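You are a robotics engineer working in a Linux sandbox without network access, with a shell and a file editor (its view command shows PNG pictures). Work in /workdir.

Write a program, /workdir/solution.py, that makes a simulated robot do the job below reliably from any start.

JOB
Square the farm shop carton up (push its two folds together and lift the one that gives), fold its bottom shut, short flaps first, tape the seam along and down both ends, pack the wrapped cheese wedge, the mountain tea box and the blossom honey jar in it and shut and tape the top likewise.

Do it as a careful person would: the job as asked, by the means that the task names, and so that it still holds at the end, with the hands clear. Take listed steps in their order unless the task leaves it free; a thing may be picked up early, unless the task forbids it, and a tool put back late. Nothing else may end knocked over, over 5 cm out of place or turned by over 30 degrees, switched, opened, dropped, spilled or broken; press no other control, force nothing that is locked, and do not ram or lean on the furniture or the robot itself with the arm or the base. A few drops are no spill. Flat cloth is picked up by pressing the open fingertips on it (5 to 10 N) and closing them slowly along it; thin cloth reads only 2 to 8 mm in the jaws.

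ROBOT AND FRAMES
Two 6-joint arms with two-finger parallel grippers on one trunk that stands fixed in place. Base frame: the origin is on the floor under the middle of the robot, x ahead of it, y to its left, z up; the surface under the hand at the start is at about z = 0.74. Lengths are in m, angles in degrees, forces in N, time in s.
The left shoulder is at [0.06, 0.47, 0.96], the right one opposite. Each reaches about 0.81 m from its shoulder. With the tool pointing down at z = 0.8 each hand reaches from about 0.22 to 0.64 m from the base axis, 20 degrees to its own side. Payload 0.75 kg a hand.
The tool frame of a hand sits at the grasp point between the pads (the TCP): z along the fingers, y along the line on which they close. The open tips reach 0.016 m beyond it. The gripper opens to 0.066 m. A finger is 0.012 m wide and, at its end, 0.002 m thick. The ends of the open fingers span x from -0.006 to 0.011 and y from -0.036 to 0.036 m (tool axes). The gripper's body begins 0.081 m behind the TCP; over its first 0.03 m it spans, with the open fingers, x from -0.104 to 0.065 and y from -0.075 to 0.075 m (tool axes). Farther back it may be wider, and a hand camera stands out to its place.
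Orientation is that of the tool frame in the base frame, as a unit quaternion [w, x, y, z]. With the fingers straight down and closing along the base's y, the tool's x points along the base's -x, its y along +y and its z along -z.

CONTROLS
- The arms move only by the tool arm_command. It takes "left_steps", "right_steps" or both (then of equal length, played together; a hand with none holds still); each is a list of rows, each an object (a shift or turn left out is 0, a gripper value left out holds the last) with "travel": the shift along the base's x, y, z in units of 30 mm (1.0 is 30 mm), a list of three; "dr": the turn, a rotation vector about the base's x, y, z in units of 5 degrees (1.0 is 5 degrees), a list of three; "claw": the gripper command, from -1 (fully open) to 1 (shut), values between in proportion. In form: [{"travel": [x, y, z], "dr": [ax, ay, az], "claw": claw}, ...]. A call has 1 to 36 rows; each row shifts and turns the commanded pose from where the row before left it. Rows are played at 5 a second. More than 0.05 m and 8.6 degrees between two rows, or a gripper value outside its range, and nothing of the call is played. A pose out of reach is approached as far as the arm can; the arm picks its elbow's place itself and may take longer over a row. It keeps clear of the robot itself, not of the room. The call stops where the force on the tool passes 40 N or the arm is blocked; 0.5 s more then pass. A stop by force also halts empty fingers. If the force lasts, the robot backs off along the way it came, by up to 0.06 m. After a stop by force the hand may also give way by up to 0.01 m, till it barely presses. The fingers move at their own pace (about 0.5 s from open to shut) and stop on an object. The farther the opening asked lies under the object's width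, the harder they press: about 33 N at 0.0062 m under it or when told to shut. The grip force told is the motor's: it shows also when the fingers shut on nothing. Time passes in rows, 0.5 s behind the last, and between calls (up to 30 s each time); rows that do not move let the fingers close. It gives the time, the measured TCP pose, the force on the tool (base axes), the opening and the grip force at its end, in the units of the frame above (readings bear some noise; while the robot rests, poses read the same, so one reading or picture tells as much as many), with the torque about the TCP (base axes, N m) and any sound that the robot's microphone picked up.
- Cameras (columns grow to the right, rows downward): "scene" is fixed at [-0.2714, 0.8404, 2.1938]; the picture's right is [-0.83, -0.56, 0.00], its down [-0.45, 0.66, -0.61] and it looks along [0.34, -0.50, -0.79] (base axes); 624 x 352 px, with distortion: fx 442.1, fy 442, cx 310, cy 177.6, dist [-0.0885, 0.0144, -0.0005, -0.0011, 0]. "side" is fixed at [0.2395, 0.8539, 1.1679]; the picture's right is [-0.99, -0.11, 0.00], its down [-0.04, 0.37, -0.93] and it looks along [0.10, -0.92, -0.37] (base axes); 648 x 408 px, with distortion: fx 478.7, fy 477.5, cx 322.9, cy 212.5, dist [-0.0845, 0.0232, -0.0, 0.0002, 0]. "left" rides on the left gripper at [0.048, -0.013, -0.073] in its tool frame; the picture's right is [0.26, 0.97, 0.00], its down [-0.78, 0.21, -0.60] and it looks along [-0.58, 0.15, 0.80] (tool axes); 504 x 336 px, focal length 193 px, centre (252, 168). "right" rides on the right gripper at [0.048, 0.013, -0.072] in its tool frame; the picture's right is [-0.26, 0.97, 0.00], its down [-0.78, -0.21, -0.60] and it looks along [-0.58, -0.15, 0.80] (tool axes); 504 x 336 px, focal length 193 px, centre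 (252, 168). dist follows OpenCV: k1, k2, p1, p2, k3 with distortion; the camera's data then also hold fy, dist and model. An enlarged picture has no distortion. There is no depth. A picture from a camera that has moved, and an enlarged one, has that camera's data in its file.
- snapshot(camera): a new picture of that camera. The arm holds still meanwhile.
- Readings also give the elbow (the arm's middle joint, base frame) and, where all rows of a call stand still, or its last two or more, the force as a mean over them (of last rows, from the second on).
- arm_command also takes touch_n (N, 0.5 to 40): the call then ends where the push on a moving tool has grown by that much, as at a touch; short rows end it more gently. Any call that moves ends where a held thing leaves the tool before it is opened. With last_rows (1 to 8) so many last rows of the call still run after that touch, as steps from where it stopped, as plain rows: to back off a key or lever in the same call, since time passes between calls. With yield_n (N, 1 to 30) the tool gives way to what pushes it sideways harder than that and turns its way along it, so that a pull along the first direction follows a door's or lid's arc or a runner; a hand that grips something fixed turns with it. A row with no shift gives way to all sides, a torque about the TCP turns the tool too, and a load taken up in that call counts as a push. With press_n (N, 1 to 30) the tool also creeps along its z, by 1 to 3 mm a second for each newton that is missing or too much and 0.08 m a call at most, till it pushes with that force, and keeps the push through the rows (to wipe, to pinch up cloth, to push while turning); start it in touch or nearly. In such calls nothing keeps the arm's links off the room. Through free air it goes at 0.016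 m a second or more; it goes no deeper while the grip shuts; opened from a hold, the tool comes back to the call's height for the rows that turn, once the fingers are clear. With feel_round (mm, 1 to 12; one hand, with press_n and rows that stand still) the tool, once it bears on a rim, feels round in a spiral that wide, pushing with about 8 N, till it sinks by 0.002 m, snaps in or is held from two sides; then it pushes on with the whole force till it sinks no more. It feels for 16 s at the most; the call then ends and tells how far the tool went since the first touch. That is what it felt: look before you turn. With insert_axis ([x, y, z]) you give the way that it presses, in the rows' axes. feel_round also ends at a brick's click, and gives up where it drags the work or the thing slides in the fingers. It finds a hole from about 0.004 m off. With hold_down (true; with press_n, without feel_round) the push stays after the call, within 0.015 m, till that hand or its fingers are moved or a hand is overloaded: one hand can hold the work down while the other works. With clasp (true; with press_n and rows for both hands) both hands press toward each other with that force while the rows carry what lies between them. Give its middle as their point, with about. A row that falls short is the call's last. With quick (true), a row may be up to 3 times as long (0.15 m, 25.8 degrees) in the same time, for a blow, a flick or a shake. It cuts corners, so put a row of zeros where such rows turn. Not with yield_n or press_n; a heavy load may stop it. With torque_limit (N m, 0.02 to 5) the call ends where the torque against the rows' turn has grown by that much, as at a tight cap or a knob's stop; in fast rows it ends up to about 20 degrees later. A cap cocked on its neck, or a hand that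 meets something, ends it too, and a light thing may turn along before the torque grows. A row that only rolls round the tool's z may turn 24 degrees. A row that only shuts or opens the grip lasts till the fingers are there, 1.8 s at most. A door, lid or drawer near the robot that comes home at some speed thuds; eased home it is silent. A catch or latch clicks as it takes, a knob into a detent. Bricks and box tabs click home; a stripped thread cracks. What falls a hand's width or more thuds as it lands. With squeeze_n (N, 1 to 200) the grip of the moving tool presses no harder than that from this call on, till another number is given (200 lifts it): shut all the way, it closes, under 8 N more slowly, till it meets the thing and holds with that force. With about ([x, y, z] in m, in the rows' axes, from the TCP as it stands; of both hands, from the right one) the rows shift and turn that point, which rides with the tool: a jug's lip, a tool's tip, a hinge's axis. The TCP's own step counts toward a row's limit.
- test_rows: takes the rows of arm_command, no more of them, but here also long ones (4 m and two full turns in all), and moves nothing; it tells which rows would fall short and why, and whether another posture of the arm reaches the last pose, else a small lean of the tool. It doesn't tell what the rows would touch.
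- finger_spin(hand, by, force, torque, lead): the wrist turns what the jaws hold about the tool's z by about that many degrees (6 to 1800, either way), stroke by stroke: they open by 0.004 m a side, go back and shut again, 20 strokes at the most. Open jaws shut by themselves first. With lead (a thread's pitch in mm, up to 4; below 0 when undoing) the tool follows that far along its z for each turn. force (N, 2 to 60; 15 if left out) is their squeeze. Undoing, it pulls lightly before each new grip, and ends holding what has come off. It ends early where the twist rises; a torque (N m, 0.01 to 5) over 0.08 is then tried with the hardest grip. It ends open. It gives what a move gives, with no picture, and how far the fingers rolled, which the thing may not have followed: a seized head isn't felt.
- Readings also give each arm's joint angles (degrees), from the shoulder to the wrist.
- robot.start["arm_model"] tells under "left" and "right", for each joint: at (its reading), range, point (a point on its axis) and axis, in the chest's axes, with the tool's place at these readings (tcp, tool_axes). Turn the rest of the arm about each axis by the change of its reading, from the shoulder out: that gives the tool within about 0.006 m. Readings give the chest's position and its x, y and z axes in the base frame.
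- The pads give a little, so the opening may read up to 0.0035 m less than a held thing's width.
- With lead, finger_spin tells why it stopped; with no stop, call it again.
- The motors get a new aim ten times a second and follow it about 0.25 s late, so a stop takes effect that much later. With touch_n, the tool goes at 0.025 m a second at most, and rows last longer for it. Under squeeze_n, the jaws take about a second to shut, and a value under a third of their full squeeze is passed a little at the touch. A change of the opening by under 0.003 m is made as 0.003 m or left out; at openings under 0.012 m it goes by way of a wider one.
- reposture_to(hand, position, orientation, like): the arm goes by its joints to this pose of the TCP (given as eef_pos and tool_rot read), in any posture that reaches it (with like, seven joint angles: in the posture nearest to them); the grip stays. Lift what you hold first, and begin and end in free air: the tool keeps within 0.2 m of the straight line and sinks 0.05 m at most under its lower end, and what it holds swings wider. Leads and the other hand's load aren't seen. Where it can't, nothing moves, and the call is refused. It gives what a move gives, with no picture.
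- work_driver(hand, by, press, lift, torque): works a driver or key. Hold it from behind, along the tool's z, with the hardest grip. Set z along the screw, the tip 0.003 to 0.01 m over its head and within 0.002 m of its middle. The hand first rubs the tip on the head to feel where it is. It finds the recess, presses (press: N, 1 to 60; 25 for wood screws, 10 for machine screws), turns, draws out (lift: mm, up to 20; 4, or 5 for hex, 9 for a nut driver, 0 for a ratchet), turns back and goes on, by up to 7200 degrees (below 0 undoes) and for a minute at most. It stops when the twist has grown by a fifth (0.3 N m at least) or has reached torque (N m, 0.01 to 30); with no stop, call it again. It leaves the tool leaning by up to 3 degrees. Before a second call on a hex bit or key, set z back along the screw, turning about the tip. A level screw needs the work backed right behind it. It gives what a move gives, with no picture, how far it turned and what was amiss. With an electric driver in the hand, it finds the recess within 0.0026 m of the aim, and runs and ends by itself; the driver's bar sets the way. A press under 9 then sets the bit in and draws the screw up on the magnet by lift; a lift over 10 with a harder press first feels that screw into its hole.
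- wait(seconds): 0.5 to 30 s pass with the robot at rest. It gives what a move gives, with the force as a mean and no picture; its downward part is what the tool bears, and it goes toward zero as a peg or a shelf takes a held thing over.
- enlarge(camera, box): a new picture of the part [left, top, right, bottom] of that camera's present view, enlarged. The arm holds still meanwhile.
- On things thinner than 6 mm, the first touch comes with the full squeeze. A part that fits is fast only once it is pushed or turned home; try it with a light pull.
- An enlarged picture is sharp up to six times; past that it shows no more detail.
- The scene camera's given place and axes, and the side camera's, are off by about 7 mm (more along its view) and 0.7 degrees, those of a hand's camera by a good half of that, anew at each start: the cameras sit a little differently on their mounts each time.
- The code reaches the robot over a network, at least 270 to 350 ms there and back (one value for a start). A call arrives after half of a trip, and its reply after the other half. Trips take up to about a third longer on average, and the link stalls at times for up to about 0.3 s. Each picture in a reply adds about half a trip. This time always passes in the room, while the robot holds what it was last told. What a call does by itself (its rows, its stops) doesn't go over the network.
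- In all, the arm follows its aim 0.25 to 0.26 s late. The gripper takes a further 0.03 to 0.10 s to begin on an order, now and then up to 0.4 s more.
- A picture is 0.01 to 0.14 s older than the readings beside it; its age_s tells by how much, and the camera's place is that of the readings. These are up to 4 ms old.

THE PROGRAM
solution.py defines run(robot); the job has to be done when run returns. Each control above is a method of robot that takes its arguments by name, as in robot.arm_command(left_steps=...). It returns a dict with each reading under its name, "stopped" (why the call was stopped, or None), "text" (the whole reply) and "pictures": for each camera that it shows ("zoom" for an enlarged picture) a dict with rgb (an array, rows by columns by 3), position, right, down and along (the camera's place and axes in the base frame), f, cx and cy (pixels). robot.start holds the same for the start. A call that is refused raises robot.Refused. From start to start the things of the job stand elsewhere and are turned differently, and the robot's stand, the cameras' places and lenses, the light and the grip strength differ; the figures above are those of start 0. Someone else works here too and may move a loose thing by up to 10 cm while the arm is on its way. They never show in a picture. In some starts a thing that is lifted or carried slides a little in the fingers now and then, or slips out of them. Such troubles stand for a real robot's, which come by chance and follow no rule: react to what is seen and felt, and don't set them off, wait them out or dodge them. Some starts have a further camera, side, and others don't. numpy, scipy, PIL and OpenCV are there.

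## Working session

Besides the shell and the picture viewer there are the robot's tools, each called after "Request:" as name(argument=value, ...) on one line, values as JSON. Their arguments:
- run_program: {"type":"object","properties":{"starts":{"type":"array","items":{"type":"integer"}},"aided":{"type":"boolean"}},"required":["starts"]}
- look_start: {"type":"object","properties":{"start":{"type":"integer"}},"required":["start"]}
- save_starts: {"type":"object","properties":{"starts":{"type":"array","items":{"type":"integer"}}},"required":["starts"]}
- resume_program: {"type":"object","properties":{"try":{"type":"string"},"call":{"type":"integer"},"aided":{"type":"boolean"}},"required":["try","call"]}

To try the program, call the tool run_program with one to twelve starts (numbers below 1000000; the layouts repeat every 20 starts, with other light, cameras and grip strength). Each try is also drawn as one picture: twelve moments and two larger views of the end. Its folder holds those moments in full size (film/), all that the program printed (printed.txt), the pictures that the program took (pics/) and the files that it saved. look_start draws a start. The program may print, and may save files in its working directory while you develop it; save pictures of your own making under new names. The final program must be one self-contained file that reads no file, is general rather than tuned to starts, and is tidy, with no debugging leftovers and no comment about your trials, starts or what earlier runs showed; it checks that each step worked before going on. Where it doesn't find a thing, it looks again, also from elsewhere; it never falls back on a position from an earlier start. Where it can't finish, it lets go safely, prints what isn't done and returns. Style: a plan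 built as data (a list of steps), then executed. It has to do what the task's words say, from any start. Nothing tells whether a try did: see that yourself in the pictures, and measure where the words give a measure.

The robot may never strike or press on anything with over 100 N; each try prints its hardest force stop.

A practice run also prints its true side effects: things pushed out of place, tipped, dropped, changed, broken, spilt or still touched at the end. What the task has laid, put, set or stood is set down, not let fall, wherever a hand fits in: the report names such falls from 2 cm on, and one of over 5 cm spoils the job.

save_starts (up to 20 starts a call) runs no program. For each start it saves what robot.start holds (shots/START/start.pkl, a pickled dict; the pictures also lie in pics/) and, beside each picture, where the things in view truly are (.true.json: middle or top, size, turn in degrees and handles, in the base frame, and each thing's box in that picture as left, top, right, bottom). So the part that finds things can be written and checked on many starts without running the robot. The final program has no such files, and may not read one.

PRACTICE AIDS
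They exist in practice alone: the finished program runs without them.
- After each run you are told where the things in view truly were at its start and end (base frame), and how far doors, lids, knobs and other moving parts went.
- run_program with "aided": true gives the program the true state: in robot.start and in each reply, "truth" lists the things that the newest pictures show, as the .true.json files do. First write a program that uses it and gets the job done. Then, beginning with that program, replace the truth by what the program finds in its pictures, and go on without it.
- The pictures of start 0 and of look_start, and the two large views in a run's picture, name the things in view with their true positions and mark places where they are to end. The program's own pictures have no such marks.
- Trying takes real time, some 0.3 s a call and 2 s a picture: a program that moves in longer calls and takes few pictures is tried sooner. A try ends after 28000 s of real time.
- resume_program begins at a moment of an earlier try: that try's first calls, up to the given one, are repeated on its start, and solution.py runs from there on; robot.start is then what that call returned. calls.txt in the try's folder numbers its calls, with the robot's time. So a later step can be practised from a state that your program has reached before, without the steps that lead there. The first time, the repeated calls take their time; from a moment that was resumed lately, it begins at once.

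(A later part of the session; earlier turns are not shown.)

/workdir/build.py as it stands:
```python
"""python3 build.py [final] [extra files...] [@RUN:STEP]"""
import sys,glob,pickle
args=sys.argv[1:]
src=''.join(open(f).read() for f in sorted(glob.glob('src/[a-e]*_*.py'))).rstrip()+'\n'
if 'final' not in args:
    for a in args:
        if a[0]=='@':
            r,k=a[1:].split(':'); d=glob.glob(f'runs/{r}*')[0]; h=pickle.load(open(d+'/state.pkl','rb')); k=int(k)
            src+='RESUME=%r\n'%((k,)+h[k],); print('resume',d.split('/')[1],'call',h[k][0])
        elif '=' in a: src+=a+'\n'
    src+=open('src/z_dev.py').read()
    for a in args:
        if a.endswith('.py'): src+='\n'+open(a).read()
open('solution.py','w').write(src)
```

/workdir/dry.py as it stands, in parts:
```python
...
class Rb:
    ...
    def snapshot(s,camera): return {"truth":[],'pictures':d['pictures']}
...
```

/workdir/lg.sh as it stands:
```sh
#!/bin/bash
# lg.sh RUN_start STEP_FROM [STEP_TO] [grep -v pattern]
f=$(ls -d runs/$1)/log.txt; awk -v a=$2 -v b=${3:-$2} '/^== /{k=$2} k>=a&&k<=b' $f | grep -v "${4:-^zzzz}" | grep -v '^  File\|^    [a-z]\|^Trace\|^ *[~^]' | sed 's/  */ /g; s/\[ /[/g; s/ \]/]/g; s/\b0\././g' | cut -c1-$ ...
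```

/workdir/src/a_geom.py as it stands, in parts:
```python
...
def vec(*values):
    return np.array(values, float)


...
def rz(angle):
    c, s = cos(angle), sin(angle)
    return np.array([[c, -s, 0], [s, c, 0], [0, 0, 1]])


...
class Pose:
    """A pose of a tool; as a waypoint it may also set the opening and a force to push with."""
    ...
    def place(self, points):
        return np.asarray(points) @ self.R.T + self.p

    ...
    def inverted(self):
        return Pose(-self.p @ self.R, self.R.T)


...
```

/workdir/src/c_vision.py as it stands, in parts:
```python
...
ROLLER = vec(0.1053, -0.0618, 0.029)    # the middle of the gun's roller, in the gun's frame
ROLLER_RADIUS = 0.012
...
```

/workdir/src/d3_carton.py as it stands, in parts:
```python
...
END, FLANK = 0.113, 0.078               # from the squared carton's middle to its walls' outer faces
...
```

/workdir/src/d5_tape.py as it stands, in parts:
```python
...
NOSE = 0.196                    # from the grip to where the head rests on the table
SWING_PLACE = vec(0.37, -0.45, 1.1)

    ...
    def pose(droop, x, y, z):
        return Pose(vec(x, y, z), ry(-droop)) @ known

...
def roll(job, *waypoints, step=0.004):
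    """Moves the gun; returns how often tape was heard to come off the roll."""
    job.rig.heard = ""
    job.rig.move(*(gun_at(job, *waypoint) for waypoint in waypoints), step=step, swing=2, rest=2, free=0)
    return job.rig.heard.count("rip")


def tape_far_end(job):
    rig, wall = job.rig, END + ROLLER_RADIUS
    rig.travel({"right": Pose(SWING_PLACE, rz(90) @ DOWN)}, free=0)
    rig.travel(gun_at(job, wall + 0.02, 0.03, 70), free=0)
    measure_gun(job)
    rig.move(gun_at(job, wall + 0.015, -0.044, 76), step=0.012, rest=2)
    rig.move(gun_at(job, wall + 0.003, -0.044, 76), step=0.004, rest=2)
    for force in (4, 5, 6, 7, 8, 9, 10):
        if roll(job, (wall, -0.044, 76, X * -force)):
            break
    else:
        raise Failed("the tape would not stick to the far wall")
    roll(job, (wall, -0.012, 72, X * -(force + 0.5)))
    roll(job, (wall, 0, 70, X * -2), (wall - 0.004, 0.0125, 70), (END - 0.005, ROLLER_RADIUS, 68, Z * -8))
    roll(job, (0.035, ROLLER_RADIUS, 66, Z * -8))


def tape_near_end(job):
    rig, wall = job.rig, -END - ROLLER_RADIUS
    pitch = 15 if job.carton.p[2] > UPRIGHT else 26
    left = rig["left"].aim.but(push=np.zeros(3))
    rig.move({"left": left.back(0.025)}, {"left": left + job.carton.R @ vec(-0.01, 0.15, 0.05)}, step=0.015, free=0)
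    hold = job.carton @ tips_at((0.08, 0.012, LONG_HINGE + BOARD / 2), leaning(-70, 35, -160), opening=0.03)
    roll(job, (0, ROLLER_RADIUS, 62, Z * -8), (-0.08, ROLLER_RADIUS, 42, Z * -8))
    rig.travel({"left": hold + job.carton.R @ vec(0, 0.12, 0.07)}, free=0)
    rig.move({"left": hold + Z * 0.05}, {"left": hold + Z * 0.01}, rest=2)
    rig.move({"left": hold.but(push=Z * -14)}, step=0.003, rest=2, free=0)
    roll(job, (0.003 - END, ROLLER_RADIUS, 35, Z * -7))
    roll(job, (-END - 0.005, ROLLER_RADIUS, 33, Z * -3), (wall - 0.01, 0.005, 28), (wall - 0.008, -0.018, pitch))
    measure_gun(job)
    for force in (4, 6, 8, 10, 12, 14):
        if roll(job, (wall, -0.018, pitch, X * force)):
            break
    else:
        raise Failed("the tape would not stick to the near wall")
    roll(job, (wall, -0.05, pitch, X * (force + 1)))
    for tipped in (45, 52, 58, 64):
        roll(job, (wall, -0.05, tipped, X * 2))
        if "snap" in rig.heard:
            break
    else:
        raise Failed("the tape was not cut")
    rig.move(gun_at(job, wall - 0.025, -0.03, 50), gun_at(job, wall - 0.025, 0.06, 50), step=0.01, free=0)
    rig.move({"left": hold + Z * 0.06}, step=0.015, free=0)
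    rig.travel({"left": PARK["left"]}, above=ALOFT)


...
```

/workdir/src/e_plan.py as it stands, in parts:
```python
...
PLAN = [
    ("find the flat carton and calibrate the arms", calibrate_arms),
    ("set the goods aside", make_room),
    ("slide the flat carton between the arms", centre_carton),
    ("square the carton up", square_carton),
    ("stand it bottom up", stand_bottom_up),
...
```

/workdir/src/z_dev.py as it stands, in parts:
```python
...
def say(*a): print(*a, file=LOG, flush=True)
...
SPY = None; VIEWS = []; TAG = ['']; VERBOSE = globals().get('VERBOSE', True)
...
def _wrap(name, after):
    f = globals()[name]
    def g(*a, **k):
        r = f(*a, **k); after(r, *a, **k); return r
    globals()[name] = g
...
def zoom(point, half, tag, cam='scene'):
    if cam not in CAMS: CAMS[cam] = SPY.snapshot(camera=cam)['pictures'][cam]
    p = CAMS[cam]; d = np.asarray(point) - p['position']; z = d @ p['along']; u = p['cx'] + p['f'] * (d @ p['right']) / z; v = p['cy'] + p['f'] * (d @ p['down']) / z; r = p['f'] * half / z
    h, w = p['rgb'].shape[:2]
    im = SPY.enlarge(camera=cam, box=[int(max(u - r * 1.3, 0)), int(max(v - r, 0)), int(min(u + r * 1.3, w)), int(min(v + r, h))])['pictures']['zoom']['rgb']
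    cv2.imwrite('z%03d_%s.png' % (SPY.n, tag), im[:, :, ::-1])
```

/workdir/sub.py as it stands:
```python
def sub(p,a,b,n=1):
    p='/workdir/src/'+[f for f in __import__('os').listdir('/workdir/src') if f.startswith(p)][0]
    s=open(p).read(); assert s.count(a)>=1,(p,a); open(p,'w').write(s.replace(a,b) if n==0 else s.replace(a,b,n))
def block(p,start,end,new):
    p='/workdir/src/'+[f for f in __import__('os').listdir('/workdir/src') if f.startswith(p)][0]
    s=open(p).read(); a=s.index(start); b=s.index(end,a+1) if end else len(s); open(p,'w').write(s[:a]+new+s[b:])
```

```bash
cd /workdir; W=210 ./lg.sh 057_start10 10 10; W=200 ./lg.sh 055_start10 9 10
```

```text
== 10 probe (call 178)
 roller in carton [53. -2. 19.] axis [.022 -1. -.003] [('left ', 93.7), ('back ', 90.4), ('front', 90.5), ('right', 96.2)]
 c180 l [.325 .157 .981] e [-.2 .5 .9] [.5 .4 .1] F [5 -9 1] w .0396 q [-59 -2 112 23 49 127]
 c181 TEXT None {'heard': 'rip'}
 c181 r [.34 .022 1.122] e [3.2 .6 -2.3] [-1.4 -.7 .7] F [-2 -8 -2] M [. -.1 .1] w .0196 q [65 10 80 -19 41 -13]
 roll [[.02, .012, 64.286, -.0, -.0, -8.0]] : rip
 c182 r [.321 .029 1.119] e [4.1 .1 -3.6] [-2.1 -1.8 1.5] F [5 9 4] M [. -.4 .1] w .0196 q [68 10 82 -25 41 -9]
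 roll [[.005, .012, 62.571, -.0, -.0, -8.0]] 
 roller in carton [25. 7. 19.] axis [.033 -.999 -.002] [('back ', 90.4), ('left ', 93.7), ('front', 90.5), ('right', 96.2)]
 c184 TEXT None {'heard': 'rip'}
 c184 r [.295 .026 1.117] e [4.9 -1.5 -2.3] [-3.1 -3.2 2.4] F [3 5 6] M [. -.9 .3] w .0196 q [71 7 86 -30 40 -4]
 roll [[-.01, .012, 59.5, -.0, -.0, -14.0]] : rip
 c185 r [.269 .034 1.112] e [4.6 -2.3 -2.4] [-3.4 -3.4 2.3] F [1 -2 6] M [. -.8 .3] w .0196 q [76 7 87 -38 42 4]
 roll [[-.025, .012, 55.75, -.0, -.0, -14.0]] 
 roller in carton [-14. -5. 18.] axis [.044 -.999 .005] [('back ', 90.4), ('left ', 93.7), ('front', 90.5), ('right', 96.2)]
 c187 r [.241 .044 1.106] e [1.5 -.5 -2.6] [-2. -1.6 1.1] F [0 -2 2] M [.1 -.3 .2] w .0196 q [82 9 87 -50 46 14]
 roll [[-.04, .012, 52.0, -.0, -.0, -8.0]] 
 c188 r [.216 .052 1.099] e [1.9 -1.1 -3.] [-2.3 -1.9 1.3] F [2 -4 2] M [-. -.3 .3] w .0196 q [86 10 88 -56 49 19]
 roll [[-.055, .012, 48.25, -.0, -.0, -8.0]] 
 roller in carton [-43. -7. 19.] axis [.02 -1. .013] [('back ', 90.4), ('left ', 93.7), ('front', 90.5), ('right', 96.2)]
 c190 r [.193 .062 1.095] e [3.1 .4 -.1] [-1.6 -1.4 1.] F [0 -7 1] M [-.2 -.2 -.] w .0196 q [90 12 86 -61 52 24]
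 roll [[-.07, .012, 44.5, -.0, -.0, -8.0]] 
 c191 r [.171 .07 1.088] e [2.5 .6 -1.1] [-2.2 -1.7 1.1] F [2 -10 -1] M [-. -.4 .3] w .0196 q [94 15 85 -64 55 26]
 roll [[-.085, .012, 42.0, -.0, -.0, -8.0]] 
 roller in carton [-79. -3. 18.] axis [.02 -1. .009] [('back ', 90.4), ('left ', 93.7), ('front', 90.5), ('right', 96.2)]
== 9 tape the bottom's far end (call 166)
 c168 r [.374 -.448 1.105] e [3.6 2. 5.2] [.7 -.5 .9] F [-1 0 -6] w .0193 q [5 -8 91 -3 99 -89]
 c169 r [.473 -.035 1.141] e [1.9 .5 -2.1] [.6 .8 .4] F [-10 -9 -9] w .0193 q [45 19 62 6 53 -40]
 GUN c170 roller(tool) [.158 .035 .12] droop 42 err mm [3. 9. -1.] [3. 11. -1.]
 c171 r [.491 -.044 1.073] e [5.7 -3.5 -2.8] [.1 .5 -.] F [0 1 0] w .0193 q [41 21 73 18 43 -49]
 c172 r [.474 -.034 1.066] e [.4 1.8 -9.9] [-.5 .8 .3] F [12 10 -1] w .0193 q [43 20 75 16 41 -47]
 c173 r [.473 -.036 1.078] e [1.8 -1.1 2.2] [-.3 -1. 1.2] F [-7 -8 -8] w .0196 q [42 20 73 21 46 -48]
 roll [[.125, -.044, 76.0, -4.0, -.0, -.0]] 
 c174 r [.474 -.037 1.079] e [2.9 -2.1 3.8] [-.4 -1.4 1.6] F [-7 -9 -8] w .0196 q [41 20 72 22 47 -48]
 roll [[.125, -.044, 76.0, -5.0, -.0, -.0]] 
 c175 TEXT None {'heard': 'rip'}
 c175 r [.474 -.036 1.078] e [2.7 -1. 2.5] [-.8 -1.9 1.9] F [-6 -9 -8] w .0196 q [41 21 71 22 48 -48]
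 roll [[.125, -.044, 76.0, -6.0, -.0, -.0]] : rip
 c176 r [.462 -.031 1.101] e [3.9 -.5 -5.2] [-1.8 -1.6 2.3] F [8 2 -8] w .0196 q [44 19 69 16 50 -44]
 roll [[.125, -.012, 72.0, -6.5, -.0, -.0]] 
 c177 TEXT None {'heard': 'rip'}
 c177 r [.44 -.024 1.107] e [11.2 -3.7 -20.3] [-2.3 .7 -.] F [9 7 -5] w .0193 q [49 15 75 2 43 -36]
 roll [[.108, .012, 68.0, -.0, -.0, -8.0]] : rip
 c178 TEXT None {'heard': 'rip'}
 c178 r [.357 .004 1.122] e [3.8 -1.6 -3.7] [-1.7 -1.4 1.1] F [6 9 5] w .0196 q [61 9 82 -14 40 -19]
 roll [[.035, .012, 66.0, -.0, -.0, -8.0]] : rip
== 10 tape the bottom's seam and near end (call 178)
 c179 l [.324 .157 .98] e [-.2 .1 .4] [.5 .4 .2] F [5 -9 1] w .0396 q [-59 -2 112 23 49 127]
 c181 TEXT None {'heard': 'snap, rip, rip'}
 c181 r [.177 .068 1.09] e [3.1 .4 .5] [-1.7 -1.5 1.3] F [2 -6 0] w .0196 q [93 14 86 -64 54 26]
 roll [[-.08, .012, 42.0, -.0, -.0, -8.0]] : snap, rip, rip
 c182 TEXT None {'heard': 'rip'}
 c182 l [.476 .094 1.002] e [-.8 .6 -.3] [.1 .1 -.3] F [-12 8 -3] w .0295 q [-32 28 68 -34 67 155]
 c183 l [.434 -.02 .944] e [-3.6 .3 1.8] [.3 -. -.4] F [1 -1 4] w .0295 q [-45 38 60 -30 58 145]
 c184 l [.433 -.023 .938] e [-4.4 -2.3 6.4] [-.7 .3 -.2] F [2 -2 25] w .0274 q [-45 39 62 -32 56 146]
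 c185 TEXT None {'heard': 'rip'}
 c185 r [.131 .083 1.073] e [3.7 -.4 -.] [-1.9 -1.7 1.1] F [2 -10 -1] w .0196 q [100 20 83 -71 62 30]
 roll [[-.11, .012, 35.0, -.0, -.0, -7.0]] : rip
 c186 r [.07 .103 .992] e [1.7 -1. 5.7] [.8 .3 .] F [5 -9 -2] w .0191 q [110 38 78 -90 78 36]
 roll [[-.133, -.018, 15.0]] 
<run_path>.Failed: the tape gun is not in the hand as it should be
```

```bash
cd /workdir; cat src/c_vision.py
```

```text
# ---------------------------------------------------------------------------------------------
# Seeing: pictures, and fitting a thing's outline to them
# ---------------------------------------------------------------------------------------------

COLOURS = {     # ranges of hue (degrees) and saturation
    "card": ((24, 39), (0.23, 0.58)),
    "yellow": ((38.5, 70), (0.2, 0.64)),
    "gold": ((33.5, 58), (0.55, 1)),
    "green": ((85, 175), (0.13, 1)),
    "red": ((-15, 14), (0.42, 1)),
    "tape": ((17, 37), (0.57, 1))}
LABELLED = ("yellow", "green")          # things of these colours bear white print
PLATFORM = block([-0.2, 0.19], [-0.66, 0.66], [0.79, 0.835])


class View:
    """A picture from a hand camera, with its colours made neutral and the robot masked out."""

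    def __init__(self, arm, picture):
        self.arm, self.joints, self.tool = arm, arm.joints, arm.pose
        self.on_hand = mounting(arm, picture)
        self.focal, self.centre = picture["f"], vec(picture["cx"], picture["cy"]) - 0.5
        rgb = cv2.GaussianBlur(picture["rgb"].astype(np.float32), (0, 0), 0.6) + 1
        tints = (rgb / rgb.mean(2, keepdims=True))[(rgb.min(2) > 50) & (rgb.max(2) < 235)][::7]
        cast = np.ones(3)
        for within in (0.2, 0.1, 0.05):
            cast = np.median(np.r_[[cast], tints[np.abs(tints - cast).max(1) < within]], axis=0)
        rgb = (rgb / cast).astype(np.float32)
        hue, self.saturation, self.value = cv2.split(cv2.cvtColor(rgb, cv2.COLOR_RGB2HSV))
        self.hue, self.chroma = wrap(hue), rgb - rgb.mean(2, keepdims=True)
        finger = np.r_[block([-0.006, 0.011], [-0.003, 0.005], [0.018]),
                       block([-0.028, 0.028], [0.003, 0.029], [-0.045])] + Y * arm.opening / 2
        self.known = self.value > 35
        for solid in (self.tool.place(finger), self.tool.place(finger * (1, -1, 1)), PLATFORM):
            self.known &= ~self.cover([solid])
        self.maps = {}

    def camera(self, errors=None):
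        """The camera's true pose, by the arm's known errors or by trial ones."""
        errors = self.arm.errors if errors is None else errors
        tool = true_pose(self.arm.side, self.joints, errors)
        return Pose(tool.place(self.on_hand.p + errors[CAMERA_SHIFT]),
                    tool.R @ turn(errors[CAMERA_TURN]) @ self.on_hand.R)

    def project(self, points, camera=None):
        camera = camera or self.camera()
        local = (points - camera.p) @ camera.R
        return self.centre + self.focal * local[..., :2] / np.maximum(local[..., 2:], 0.005)

    def on_level(self, pixel, height):
        """The point at a given height that a pixel shows."""
        camera = self.camera()
        ray = camera.R @ np.r_[(pixel - self.centre) / self.focal, 1]
        return camera.p + ray * (height - camera.p[2]) / min(ray[2], -0.01)

    def cover(self, solids, camera=None):
        """The pixels that convex solids cover."""
        camera = camera or self.camera()
        mask = np.zeros(self.value.shape, np.uint8)
        for corners in solids:
            depth = (corners - camera.p) @ camera.R[:, 2] - 0.005
            cuts = [a + (b - a) * da / (da - db) for a, da in zip(corners[depth > 0], depth[depth > 0])
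                    for b, db in zip(corners[depth <= 0], depth[depth <= 0])]
            if depth.max() > 0:
                pixels = self.project(np.array([*corners[depth > 0], *cuts]), camera)
                cv2.fillConvexPoly(mask, cv2.convexHull(np.int32(pixels * 4)), 1, shift=2)
        return mask > 0

    def evidence(self, colour):
        """For each pixel 1 where it has the colour, -1 where it has not and 0 where it is hidden."""
        if colour not in self.maps:
            hues, saturations = COLOURS[colour]
            mask = ((hues[0] < self.hue) & (self.hue < hues[1]) & (self.value > 42)
                    & (saturations[0] < self.saturation) & (self.saturation <= saturations[1]))
            mask = cv2.medianBlur(mask.astype(np.uint8), 3) > 0
            if colour in LABELLED:
                mask = binary_fill_holes(mask)
            telling = (self.value > 65 * (colour != "red")) & ((self.value < 240) | (colour not in LABELLED))
            self.maps[colour] = np.where(mask, 1, -1 * telling).astype(np.float32) * self.known
        return self.maps[colour]


def sample(image, pixels):
    return map_coordinates(image, [pixels[..., 1], pixels[..., 0]], order=1)


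def outline(view, parts, camera):
    """Points on the outline of convex parts: the two corners that each lies between, its share of
    the way from one to the other, its outward normal in the picture and its part's colour."""
    rows, first = [], 0
    covers = {colour: view.cover([c for other, c in parts if other == colour], camera).astype(np.float32)
              for colour in {colour for colour, _ in parts}}
    for colour, corners in parts:
        pixels = view.project(corners, camera)
        hull = cv2.convexHull(pixels.astype(np.float32), returnPoints=False)[:, 0]
        ahead = (corners - camera.p) @ camera.R[:, 2] > 0.01
        for a, b in zip(hull, np.roll(hull, -1)):
            side = pixels[b] - pixels[a]
            count = min(int(norm(side) / 6 + 0.7), 60) * (ahead[a] and ahead[b])
            rows += [(first + a, first + b, (k + 0.5) / count, side[1] / norm(side), -side[0] / norm(side),
                      list(COLOURS).index(colour)) for k in range(count)]
        first += len(corners)
    rows = np.array(rows).reshape(-1, 6)
    beyond = view.project(points_of(rows, parts), camera) + 3 * rows[:, 3:5]
    for colour, cover in covers.items():
        rows[(rows[:, 5] == list(COLOURS).index(colour)) & (sample(cover, beyond) > 0.5), 5] = -1
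    return rows[rows[:, 5] >= 0]


def points_of(rows, parts):
    corners = np.concatenate([corners for _, corners in parts])
    a, b, share = corners[rows[:, 0].astype(int)], corners[rows[:, 1].astype(int)], rows[:, 2:3]
    return a + (b - a) * share


def match_edges(view, parts, camera, reach):
    """The outline's points that have an edge of their colour within reach (pixels), where those
    edges lie, and how many points are in plain sight."""
    rows = outline(view, parts, camera)
    pixels, normals = view.project(points_of(rows, parts), camera), rows[:, 3:5]
    steps = np.arange(-reach - 3, reach + 4)
    lines = pixels[:, None] + steps[:, None] * normals[:, None]
    profile = np.zeros(lines.shape[:2])
    for k in np.unique(rows[:, 5]):
        profile[rows[:, 5] == k] = sample(view.evidence(list(COLOURS)[int(k)]), lines[rows[:, 5] == k])
    pairs = (profile[:, 1:] + profile[:, :-1]) / 2
    strength = np.minimum(pairs[:, :-5], -pairs[:, 5:])
    best = (np.minimum(strength, 0.7) - 0.2 * np.abs(steps[3:-3]) / reach).argmax(1)
    found = strength[np.arange(len(rows)), best] > 0.5
    near = steps[3:-3][best, None] + np.arange(-3.5, 3.6, 0.5)
    lines = pixels[:, None] + near[..., None] * normals[:, None]
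    tones = np.stack([sample(view.chroma[..., k], lines) for k in range(3)], axis=2)
    change = np.linalg.norm(tones[:, 2:] - tones[:, :-2], axis=2)
    weight = np.maximum(change - 0.5 * change.max(1, keepdims=True, initial=0), 0) + 1e-9
    edges = pixels + normals * ((weight * near[:, 1:-1]).sum(1) / weight.sum(1))[:, None]
    in_sight = np.abs(profile[:, [reach, -reach - 1]]).min(1) > 0.9
    return rows[found], edges[found], int((in_sight | found).sum())


@dataclass
class Fit:
    values: np.ndarray
    matched: np.ndarray     # by view: points of the outline that lie on an edge
    in_sight: np.ndarray    # by view: points of the outline that are not hidden

    @property
    def support(self):
        return self.matched.sum() / (self.in_sight.sum() + 5)


def fit_outline(views, shape, guess, spread, reaches=(14, 7, 3), cameras=None):
    """Adjusts the values of shape(values), a list of (colour, corners), till its outline lies on
    the views' edges. spread says how far each value is likely to be from its guess."""
    fixed = [view.camera() for view in views]
    cameras = cameras or (lambda _: fixed)
    guess, spread = np.asarray(guess, float), np.asarray(spread, float)

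    def misses(scaled):
        values = guess + scaled * spread
        parts = shape(values)
        return [((view.project(points_of(rows, parts), camera) - edges) * rows[:, 3:5]).sum(1)
                for view, camera, (rows, edges, _) in zip(views, cameras(values), matches)]

    def costs(scaled):
        pixels = np.concatenate(misses(scaled))
        return np.r_[pixels / (1 + (pixels / slack) ** 2) ** 0.35, 2 * scaled]

    scaled = np.zeros(len(guess))
    for reach in reaches:
        values, slack = guess + scaled * spread, reach / 3
        parts = shape(values)
        matches = [match_edges(view, parts, camera, reach) for view, camera in zip(views, cameras(values))]
        scaled = least_squares(costs, scaled, max_nfev=5).x
    return Fit(guess + scaled * spread, np.array([(np.abs(m) < 1.5).sum() for m in misses(scaled)]),
               np.array([count for _, _, count in matches]))


def covered(views, parts):
    """The evidence for the parts' colours in all the pixels that they cover."""
    return np.concatenate([view.evidence(colour)[view.cover([c for other, c in parts if other == colour])]
                           for view in views for colour in {colour for colour, _ in parts}])


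def overlap(views, parts):
    evidence = covered(views, parts)
    return evidence.sum() / (evidence.size + 100)


def blobs(view, colour, height):
    """Where over the table the larger patches of a colour lie, if they are at a given height."""
    _, _, stats, middles = cv2.connectedComponentsWithStats((view.evidence(colour) > 0).astype(np.uint8))
    order = [k for k in np.argsort(-stats[:, 4]) if k and stats[k, 4] > 60]
    spots = [view.on_level(middles[k], height) for k in order]
    return [spot[:2] for spot in spots if 0.15 < spot[0] < 0.8 and -0.9 < spot[1] < 0.55][:5]


# ---------------------------------------------------------------------------------------------
# The things of the job
# ---------------------------------------------------------------------------------------------

LENGTH, WIDTH, FLAP, BOARD = 0.22, 0.15, 0.075, 0.003       # the carton's inner measures
LONG_HINGE, SHORT_HINGE = 0.051, 0.047                      # from its middle along its height
FLAT = 2.3                                                  # its corner's angle while it lies flat
UPRIGHT, BOTTOM_UP = 0.7925, 0.8665                         # its middle's height, on its bottom or on flaps
LYING = np.array([Y, Z, X]).T


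def carton_parts(frame, corner, upper=(0, 0, 0, 0), lower=0):
    """The carton's walls and flaps. The frame's x is along its length and z toward the upper flaps,
    whose angles are given in the order -y, +x, +y, -x; corner is the angle between its walls."""
    across = vec(-cos(corner), sin(corner), 0) * WIDTH / 2
    posts = [s * X * LENGTH / 2 + t * across for s, t in ((-1, -1), (1, -1), (1, 1), (-1, 1))]
    solids = []
    for k, angle in enumerate(upper):
        start, end = posts[k], posts[(k + 1) % 4]
        length, hinge = norm(end - start), (LONG_HINGE, SHORT_HINGE)[k % 2]
        wall = Pose(start, rz(heading(end - start)))
        solids.append(wall.place(block([0, length], [-BOARD, 0], [-hinge, hinge])))
        flap = block([BOARD, length - BOARD], [-BOARD / 2, BOARD / 2], [0, FLAP])
        for end, fold in ((1, angle), (-1, lower)):
            solids.append(wall.place((flap @ rx(fold) + vec(0, -BOARD / 2, hinge)) * (1, 1, end)))
    return [("card", frame.place(solid)) for solid in solids]


def lying_frame(x, y, yaw, corner):
    return Pose(vec(x, y, TABLE + BOARD + sin(corner) * WIDTH / 2), rz(yaw) @ LYING)


def lying_carton(values):
    return carton_parts(lying_frame(*values), values[3])


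def table_frame(place):
    return Pose(vec(place[0], place[1], TABLE), rz(place[2]))


@dataclass(eq=False)
class Thing:
    """A rigid thing on the table; its place is its x, y and yaw."""
    name: str
    parts: list                 # (colour, corners) in its own frame; it is spotted by the first
    turns: range                # the yaws from which it is fitted
    room: np.ndarray            # half its length, half its width, and its height
    grip: np.ndarray = None     # where the TCP holds it, in its own frame
    grip_turns: tuple = None    # the hand's yaws about it
    grip_width: float = None

    def shape(self, place):
        return self.posed(table_frame(place))

    def posed(self, frame):
        return [(colour, frame.place(corners)) for colour, corners in self.parts]

    def footprint(self, place):
        return table_frame(place).place(block(np.linspace(-1, 1, 7), (-1, 0, 1), [0]) * self.room)

    def touches(self, place, points, margin):
        frame = table_frame(place)
        return bool((np.abs((points - frame.p) @ frame.R) < self.room + margin).all(1).any())


CHEESE = Thing("cheese wedge", [("yellow", np.r_[block([-0.0595], [-0.0265, 0.0265], [0, 0.038]),
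                                                 block([0.0595], [-0.012, 0.012], [0, 0.038])])],
               range(0, 360, 20), vec(0.06, 0.026, 0.04), vec(-0.008, 0, 0.03), (0, 180), 0.04)
TEA = Thing("tea box", [("green", block([-0.0545, 0.0545], [-0.0255, 0.0255], [0, 0.039]))],
            range(0, 180, 20), vec(0.055, 0.026, 0.04), vec(0, 0, 0.03), (0, 180), 0.051)
JAR = Thing("honey jar", [("gold", drum(0, 0, 0.021, [0.043, 0.062]))],
            range(1), vec(0.026, 0.026, 0.062), vec(0, 0, 0.05), tuple(range(0, 360, 30)), 0.043)
HANDLE = rounded((-0.192, -0.0575), (-0.039, -0.015), (0.012, 0.046), 0.006)
GUN = Thing("tape gun", [("red", drum(0, 0, 0.0364, [0.053, 0.054])), ("tape", drum(0, 0, 0.0538, [0.004, 0.054])),
                         ("red", HANDLE)],
            range(0, 360, 15), vec(0.19, 0.075, 0.06), vec(-0.0817, -0.027, 0.019), (180, 187, 173, 194), 0.023)
FLAT_CARTON = Thing("flat carton", [(colour, corners - Z * TABLE) for colour, corners in lying_carton((0, 0, 0, FLAT))],
                    range(-90, 90, 15), vec(0.127, 0.187, 0.012))
GOODS = (CHEESE, TEA, JAR)
ROLLER = vec(0.1053, -0.0618, 0.029)    # the middle of the gun's roller, in the gun's frame
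ROLLER_RADIUS = 0.012


def likely_places(views, thing):
    """Rough places of a thing, by how well it would cover patches of its colour, the best first."""
    colour, corners = thing.parts[0]
    shifts = block(*[(-0.05, 0, 0.05) if thing is FLAT_CARTON else [0]] * 2, [0])
    places = [np.r_[spot, yaw] + shift for spot in blobs(views[0], colour, TABLE + corners[:, 2].mean())
              for shift in shifts for yaw in thing.turns]
    scores = np.array([covered(views, thing.shape(place)).sum() for place in places])
    return [places[k] for k in np.argsort(-scores)[:5] if scores[k] > 0]


def search(views, thing, known=None):
    """The place of a thing as the views show it, or None if its outline has too little support.
    Of yaws that look alike, it gives the one nearest to that of a known place."""
    def shape(values):
        return thing.posed(table_frame(values) + Z * values[3])

    def filled(fit):
        return overlap(views, [part for part in shape(fit.values) if part[0] == thing.parts[0][0]])

    guesses = likely_places(views, thing) + ([] if known is None else [known])
    fits = [fit_outline(views, shape, np.r_[place, 0], (0.05, 0.05, 30, 0.003), (20, 10, 5, 3)) for place in guesses]
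    fits = [fit for fit in fits if fit.support > 0.55 and filled(fit) > 0.3 and abs(fit.values[3]) < 0.012]
    if not fits:
        return None
    x, y, yaw, _ = max(fits, key=lambda fit: (3 * fit.matched - fit.in_sight).sum()).values
    near = 0 if known is None else known[2]
    return vec(x, y, near + wrap(yaw - near, thing.turns.stop - thing.turns.start))


def calibrate(rig, views, guess):
    """Finds both arms' errors, and the flat carton's place, from views of that carton."""
    def errors(values, side):
        return values[3:].reshape(2, -1)[list(SIDES).index(side)]

    fit = fit_outline(views, FLAT_CARTON.shape,
                      np.r_[guess, 0 * ERROR_SPREAD, 0 * ERROR_SPREAD],
                      np.r_[0.05, 0.05, 10, ERROR_SPREAD, ERROR_SPREAD], (40, 25, 15, 8, 4, 3, 3),
                      lambda values: [view.camera(errors(values, view.arm.side)) for view in views])
    for side in SIDES:
        rig[side].errors = errors(fit.values, side)
        rig[side].aim = rig[side].pose
    return fit


# ---------------------------------------------------------------------------------------------
# Choosing where to look from
# ---------------------------------------------------------------------------------------------

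GAZE = ry(-16)                          # its z is the middle of what a hand camera sees past the fingers
PARK = {side: Pose(vec(0.3, 0.42 * s, 1.06), rz(-10 * s) @ DOWN, WIDE) for side, s in SIDES.items()}


def looking_at(arm, target, distance, toward, tilt, yaw):
    """The pose in which a hand's camera sees a target along a line that leans toward a heading."""
    sight = leaning(toward, tilt, yaw)
    return tips_at(target - sight[:, 2] * distance, sight @ GAZE.T, arm.camera.p, opening=WIDE)


def viewpoints(arm, target, distances, floor):
    """All poses on a coarse grid from which a hand's camera has a clear view of a target."""
    poses = []
    for way in itertools.product(distances, range(0, 360, 30), (8, 25, 42), range(0, 360, 30)):
        pose = looking_at(arm, target, *way)
        points = pose.place(HAND_POINTS)
        if (points[:, 2].min() > floor and points[:, 0].max() < 0.56 and pose.place(arm.camera.p)[0] > 0.2
                and reachable(arm.side, pose)):
            poses.append(pose)
    return poses


def most_varied(arm, poses, count):
    """So many of the poses, starting with the nearest, that their joint angles differ most."""
    joints = np.array([inverse(arm.side, pose) for pose in poses])
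    gaps = np.linalg.norm((joints[:, None] - joints) * (1.5, 1.5, 1.5, 1, 1, 0.5), axis=2)
    chosen = [int(np.abs(joints - arm.joints).max(1).argmin())]
    while len(chosen) < count:
        chosen.append(int(gaps[chosen].min(0).argmax()))
    tour = [chosen.pop(0)]
    while chosen:
        tour.append(chosen.pop(gaps[tour[-1], chosen].argmin()))
    return [poses[k] for k in tour]
```

```bash
cd /workdir; cat > /tmp/ed.py <<'EOF'
from sub import *
sub('d5','''    roll(job, (wall, 0, 70, X * -2), (wall - 0.004, 0.0125, 70), (END - 0.005, ROLLER_RADIUS, 68, Z * -8))
    roll(job, (0.035, ROLLER_RADIUS, 66, Z * -8))
''','''    roll(job, (wall, 0, 70), (wall, ROLLER_RADIUS + 0.012, 70))
    roll(job, (END - 0.012, ROLLER_RADIUS + 0.012, 68))
    roll(job, (END - 0.012, ROLLER_RADIUS, 68), (END - 0.015, ROLLER_RADIUS, 68, Z * -PRESS))
    for x in (0.08, 0.065, 0.05, 0.035):
        roll(job, (x, ROLLER_RADIUS, 66, Z * -PRESS))
''')
sub('d5','''    roll(job, (0, ROLLER_RADIUS, 62, Z * -8), (-0.08, ROLLER_RADIUS, 42, Z * -8))
''','''    for x in np.linspace(0.02, -0.085, 8):
        roll(job, (x, ROLLER_RADIUS, np.interp(x, (-0.085, 0, 0.035), (42, 62, 66)), Z * -PRESS))
''')
sub('d5','''    roll(job, (0.003 - END, ROLLER_RADIUS, 35, Z * -7))''','''    roll(job, (0.003 - END, ROLLER_RADIUS, 35, Z * -PRESS))''')
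sub('d5','''SWING_PLACE =''','''PRESS = 13                      # on the seam
SWING_PLACE =''')
sub('c_v','''(self.value > 42)
''','''(self.value > (25 if colour == "red" else 42))
''')
EOF
python3 /tmp/ed.py
cat > /tmp/x1.py <<'EOF'
def where(job):
    SPY.snapshot(camera='scene'); T = SPY.fresh; t = T['red tape gun']; c = np.array(t['centre']); h = np.array(t['handles'][0])
    R = (job.rig['right'].pose @ job.held[2]).R; a = R @ vec(.0934, .017, 0); R = Rotation.align_vectors([c - h], [a])[0].as_matrix() @ R
    r = c + R @ (ROLLER - vec(-.0367, -.0098, .029)); i = T['inside']; F = Pose(np.array(i.get('centre') or i.get('top')), rz(i['yaw']))
    say('   roller in carton', (F.inverted.place(r) * 1000).round(), 'carton', F.p, i['yaw'], 'model', (job.carton.inverted.place(job.rig['right'].pose.place(job.rig['right'].contact)) * 1000).round())
_wrap('roll', lambda r, job, *w, **k: where(job))
def shot(job):
    top = job.carton.place((0, 0, .05)); zoom(top, .16, 'end'); zoom(top, .16, 'side', 'side')
PLAN[11] = ('shot', shot); LAST = 11
EOF
python3 build.py /tmp/x1.py @055_start10:9
```

```text
resume 055_start10 call 166
```

Request:
resume_program(try="055_start10", call=166, aided=true)

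```text
start 10: the program ran to its end; ended at 585 s after 49 calls; force stops 0; side effects: parcel left is still touched; parcel gun is still touched; picture: runs/058_start10/film.png
truly, at the start (base frame, m): farm shop carton middle [0.375, -0.125, 0.742], turned -90.0 degrees; wrapped cheese wedge middle [0.377, 0.276, 0.76], turned -153.0 degrees; farm shop carton inside top [0.33, -0.125, 0.818], turned -90.0 degrees; mountain tea box middle [0.527, 0.107, 0.76], turned -171.0 degrees; blossom honey jar middle [0.384, 0.109, 0.771], turned -175.0 degrees; farm shop carton left bottom flap middle [0.29, -0.09, 0.748], turned to 0.0 degrees (shut 90.0, open 0.0); farm shop carton left wall middle [0.375, -0.09, 0.748], turned to 2.0 degrees (shut 90.0, open 0.0); farm shop carton front bottom flap middle [0.286, -0.125, 0.742], turned to 0.0 degrees (shut 90.0, open 0.0); farm shop carton left top flap middle [0.46, -0.09, 0.748], turned to 0.0 degrees (shut 90.0, open 0.0); farm shop carton front top flap middle [0.464, -0.125, 0.742], turned to 0.0 degrees (shut 90.0, open 0.0); farm shop carton back bottom flap middle [0.286, -0.275, 0.751], turned to 0.0 degrees (shut 90.0, open 0.0); farm shop carton back wall middle [0.375, -0.275, 0.751], turned to 178.0 degrees (shut 90.0, open 0.0); farm shop carton right bottom flap middle [0.29, -0.31, 0.744], turned to -0.0 degrees (shut 90.0, open 0.0); farm shop carton right wall middle [0.375, -0.31, 0.744], turned to 2.0 degrees (shut 90.0, open 0.0); farm shop carton back top flap middle [0.464, -0.275, 0.751], turned to 0.0 degrees (shut 90.0, open 0.0); farm shop carton right top flap middle [0.46, -0.31, 0.744], turned to -0.0 degrees (shut 90.0, open 0.0)
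truly, at the end (base frame, m): farm shop carton middle [0.272, -0.047, 0.896], turned -6.0 degrees; wrapped cheese wedge middle [0.57, 0.25, 0.76], turned 0.0 degrees; farm shop carton inside top [0.268, 0.031, 0.938], turned -6.0 degrees; mountain tea box middle [0.255, 0.196, 0.76], turned -90.0 degrees; blossom honey jar middle [0.574, 0.151, 0.771], turned -178.0 degrees; farm shop carton right wall middle [0.384, 0.019, 0.926], turned to 92.4 degrees (shut 90.0, open 0.0); farm shop carton right top flap middle [0.408, 0.015, 0.845], turned to 0.1 degrees (shut 90.0, open 0.0); red tape gun middle [0.278, 0.014, 1.076], turned -24.0 degrees; farm shop carton back bottom flap middle [0.264, 0.071, 0.941], turned to 90.3 degrees (shut 90.0, open 0.0); farm shop carton front bottom flap middle [0.262, -0.007, 0.944], turned to 90.3 degrees (shut 90.0, open 0.0); farm shop carton front top flap middle [0.298, -0.051, 0.811], turned to 0.4 degrees (shut 90.0, open 0.0); farm shop carton left bottom flap middle [0.194, 0.04, 0.915], turned to 93.7 degrees (shut 90.0, open 0.0); farm shop carton back wall middle [0.282, 0.106, 0.892], turned to 87.6 degrees (shut 90.0, open 0.0); farm shop carton back top flap middle [0.307, 0.103, 0.807], turned to -0.9 degrees (shut 90.0, open 0.0); farm shop carton left wall middle [0.17, 0.04, 0.862], turned to 92.4 degrees (shut 90.0, open 0.0); farm shop carton left top flap middle [0.195, 0.036, 0.781], turned to 0.2 degrees (shut 90.0, open 0.0)
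truly, parts that move: farm shop carton left bottom flap turns from 90 (shut) to 0 (open) degrees: 0 at the start, 0 to 93.7 on the way, 93.7 at the end; farm shop carton left wall turns from 90 (shut) to 0 (open) degrees: 2 at the start, 2 to 92.5 on the way, 92.4 at the end; farm shop carton front bottom flap turns from 90 (shut) to 0 (open) degrees: 0 at the start, 0 to 90.5 on the way, 90.3 at the end; farm shop carton left top flap turns from 90 (shut) to 0 (open) degrees: 0 at the start, 0 to 0.2 on the way, 0.2 at the end; farm shop carton front top flap turns from 90 (shut) to 0 (open) degrees: 0 at the start, 0 to 5.5 on the way, 0.4 at the end; farm shop carton back bottom flap turns from 90 (shut) to 0 (open) degrees: 0 at the start, 0 to 90.4 on the way, 90.3 at the end; farm shop carton back wall turns from 90 (shut) to 0 (open) degrees: 178 at the start, 87.6 to 178 on the way, 87.6 at the end; farm shop carton right bottom flap turns from 90 (shut) to 0 (open) degrees: -0 at the start, -0 to 96.3 on the way, 96 at the end
FAILED 10 tape the bottom's seam and near end Failed('an arm was stopped on its way')
calls 215
```

```bash
cd /workdir; W=190 ./lg.sh 058_start10 9 11
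```

```text
== 9 tape the bottom's far end (call 166)
 c168 r [.374 -.448 1.105] e [4. 2.1 5.2] [.7 -.6 .6] F [-2 -1 -6] M [.4 .1 .] w .0193 q [5 -8 91 -3 99 -88]
 c169 r [.473 -.034 1.141] e [1.8 .9 -2.3] [.3 .9 .4] F [-9 -9 -9] M [. .3 .] w .0193 q [45 20 61 5 53 -40]
 GUN c170 roller(tool) [.158 .035 .12] droop 42 err mm [4. 10. -.] [3. 12. -1.]
 c171 r [.49 -.044 1.072] e [5.3 -3.3 -3.1] [.3 .4 .] F [1 1 0] M [-.1 .3 .1] w .0193 q [41 21 73 19 42 -50]
 c172 r [.475 -.035 1.065] e [1. 1.1 -9.9] [-.5 .6 .2] F [13 11 -2] M [-. .3 .1] w .0193 q [43 20 76 17 41 -47]
 c173 r [.473 -.037 1.08] e [2. -1.4 4.7] [-.4 -1. 1.5] F [-8 -10 -7] M [. -.7 -.] w .0196 q [42 20 72 21 46 -48]
 roll [[.125, -.044, 76.0, -4.0, -.0, -.0]] 
 roller in carton [123. -7. -34.] carton [.359 -.016 .912] -19.0 model [112. -1. 13.]
 c175 r [.474 -.038 1.079] e [2.8 -2. 4.3] [-.8 -1.5 1.6] F [-7 -9 -8] M [-. -.8 -.] w .0196 q [42 20 72 21 47 -48]
 roll [[.125, -.044, 76.0, -5.0, -.0, -.0]] 
 roller in carton [123. -6. -34.] carton [.358 -.017 .911] -19.0 model [110. -2. 12.]
 c177 TEXT None {'heard': 'rip'}
 c177 r [.474 -.037 1.079] e [3.1 -1.2 3.4] [-.9 -1.6 1.8] F [-6 -8 -8] M [-. -1. -.1] w .0196 q [41 21 71 22 48 -48]
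 roll [[.125, -.044, 76.0, -6.0, -.0, -.0]] : rip
 roller in carton [122. -2. -34.] carton [.354 -.019 .911] -19.0 model [105. -2. 12.]
 c179 r [.462 -.032 1.099] e [4.3 -.6 -6.3] [-1.9 -1.4 2.3] F [8 1 -8] M [-. -.8 .1] w .0196 q [44 19 69 16 50 -44]
 roll [[.125, -.012, 72.0, -6.5, -.0, -.0]] 
 roller in carton [121. -6. -11.] carton [.353 -.019 .911] -19.0 model [105. -4. 33.]
 c181 r [.454 -.028 1.145] e [2.8 1.2 4.7] [.2 .1 -.1] F [-7 -8 -9] M [.4 . -.] w .0193 q [47 16 67 4 49 -38]
 roll [[.125, .024, 70.0]] 
 roller in carton [138. -. 37.] carton [.354 -.019 .911] -19.0 model [126. 2. 81.]
 c183 r [.424 -.015 1.135] e [2.2 3.8 -4.6] [-.2 .3 -.] F [11 13 0] M [-.1 .4 -.] w .0193 q [52 14 73 -2 45 -32]
 roll [[.101, .024, 68.0]] 
 roller in carton [112. -. 27.] carton [.354 -.019 .911] -19.0 model [101. 3. 72.]
 c185 TEXT None {'heard': 'rip'}
 c185 r [.431 -.026 1.115] e [12.1 -8.3 -12.7] [-2.9 -.8 .5] F [5 4 -1] M [.1 -.8 .] w .0195 q [50 13 76 3 43 -36]
 roll [[.098, .012, 68.0, -.0, -.0, -13.0]] : rip
 roller in carton [121. -4. 7.] carton [.352 -.02 .911] -20.0 model [105. -7. 51.]
 c187 r [.419 -.023 1.099] e [23.2 -13.7 -26.7] [-5.7 -1.3 .8] F [16 10 -1] M [-.3 -.7 .2] w .0196 q [52 13 79 -4 42 -33]
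 roll [[.08, .012, 66.0, -.0, -.0, -13.0]] 
 roller in carton [122. -14. -4.] carton [.351 -.021 .911] -20.0 model [102. -17. 38.]
 c189 r [.411 -.022 1.097] e [29. -17.4 -28.3] [-6.6 -2.3 1.] F [16 9 -1] M [-.4 -.8 .2] w .0201 q [53 12 81 -6 41 -31]
 roll [[.065, .012, 66.0, -.0, -.0, -13.0]] 
 roller in carton [124. -14. -3.] carton [.349 -.022 .912] -20.0 model [98. -20. 38.]
 c191 r [.398 -.017 1.097] e [30.7 -17.1 -28.6] [-6.9 -3. 1.] F [17 8 -4] M [-.2 -1. .3] w .0217 q [55 11 82 -9 41 -28]
 roll [[.05, .012, 66.0, -.0, -.0, -13.0]] 
 roller in carton [123. -10. -1.] carton [.346 -.024 .913] -21.0 model [87. -19. 38.]
 c193 r [.388 -.013 1.099] e [35. -18.3 -26.9] [-7. -3.3 1.] F [16 10 -3] M [-. -1.2 .4] w .0234 q [57 11 82 -11 41 -26]
 roll [[.035, .012, 66.0, -.0, -.0, -13.0]] 
 roller in carton [123. -8. 3.] carton [.344 -.024 .914] -21.0 model [78. -19. 40.]
== 10 tape the bottom's seam and near end (call 194)
 c195 l [.325 .157 .976] e [.1 .7 -3.7] [.4 .2 -.] F [5 -8 1] w .0396 q [-59 -2 113 23 48 127]
 c196 TEXT None {'heard': 'snap'}
 c196 r [.356 .002 1.105] e [22.1 -9.6 -19.4] [-4.9 -2. .7] F [12 11 1] M [-.1 -.7 .2] w .0193 q [62 9 84 -17 40 -17]
 roll [[.02, .012, 64.286, -.0, -.0, -13.0]] : snap
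 roller in carton [125. -40. -14.] carton [.29 .014 .924] -13.0 model [39. -10. 45.]
 c198 r [.343 .006 1.106] e [28.8 -12.8 -16.1] [-5.4 -3.8 .6] F [14 10 1] M [.1 -1.2 .4] w .0196 q [64 8 85 -24 40 -12]
 roll [[.005, .012, 62.571, -.0, -.0, -13.0]] 
 roller in carton [128. -40. -10.] carton [.286 .016 .926] -12.0 model [36. -10. 49.]
 c200 r [.322 .013 1.106] e [31.3 -13.9 -13.3] [-6. -4.6 .6] F [14 8 2] M [.4 -1.4 .6] w .0215 q [68 8 86 -31 41 -6]
 roll [[-.01, .012, 59.647, -.0, -.0, -13.0]] 
 roller in carton [128. -44. -6.] carton [.283 .019 .929] -11.0 model [24. -11. 52.]
 c202 r [.304 .02 1.108] e [38.3 -15.9 -6.9] [-6.4 -6. .6] F [14 1 2] M [.4 -1.8 .7] w .0221 q [72 8 87 -40 42 1]
 roll [[-.025, .012, 56.118, -.0, -.0, -13.0]] 
 roller in carton [130. -46. 2.] carton [.277 .022 .933] -10.0 model [18. -10. 59.]
 c204 r [.281 .03 1.103] e [39.7 -14.1 -6.4] [-7.1 -6.9 1.2] F [12 2 5] M [.2 -1.8 .9] w .0253 q [77 9 88 -47 44 6]
 roll [[-.04, .012, 52.588, -.0, -.0, -13.0]] 
 roller in carton [129. -54. 11.] carton [.273 .026 .934] -8.0 model [4. -8. 60.]
 c206 r [.259 .039 1.096] e [41.9 -13.2 -6.7] [-7.8 -7.4 1.4] F [13 -5 1] M [.1 -1.9 1.] w .0295 q [81 10 88 -53 47 11]
 roll [[-.055, .012, 49.059, -.0, -.0, -13.0]] 
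 roller in carton [130. -52. 20.] carton [.27 .028 .937] -7.0 model [-10. -7. 59.]
 c208 r [.235 .052 1.096] e [42. -8.4 -.4] [-7.5 -8.2 1.8] F [12 -6 3] M [. -2. 1.2] w .0325 q [85 12 87 -59 49 15]
 roll [[-.07, .012, 45.529, -.0, -.0, -13.0]] 
 roller in carton [128. -53. 31.] carton [.26 .035 .941] -4.0 model [-28. . 65.]
 c210 r [.214 .061 1.092] e [45. -8.3 2.9] [-7.2 -8.2 1.4] F [13 -3 6] M [-.2 -2. 1.1] w .0355 q [89 14 86 -63 53 19]
 roll [[-.085, .012, 42.0, -.0, -.0, -13.0]] 
 roller in carton [126. -51. 39.] carton [.252 .037 .945] -4.0 model [-42. 1. 66.]
 c212 l [.476 .095 1.002] e [-.9 2.1 -.4] [.4 .3 -.1] F [-11 6 -3] w .0295 q [-32 28 68 -33 67 155]
 c213 l [.434 -.02 .944] e [-4.1 .1 1.9] [.3 .3 -.4] F [1 0 3] w .0295 q [-45 39 60 -30 58 144]
 c214 l [.431 -.016 .904] e [-6.5 3.8 -27.8] [2.6 2. -.6] F [0 0 2] w .0295 q [-45 41 62 -30 56 146]
 c215 TEXT stopped in row 8 (right hand): the arm was blocked; the commanded pose is now the measured one {'stops so far': 1}
 c215 r [.22 .064 1.077] e [. . .] [. . .] F [6 7 0] M [-.1 -.5 .3] w .0281 q [89 17 85 -68 56 17]
<run_path>.Failed: an arm was stopped on its way
```

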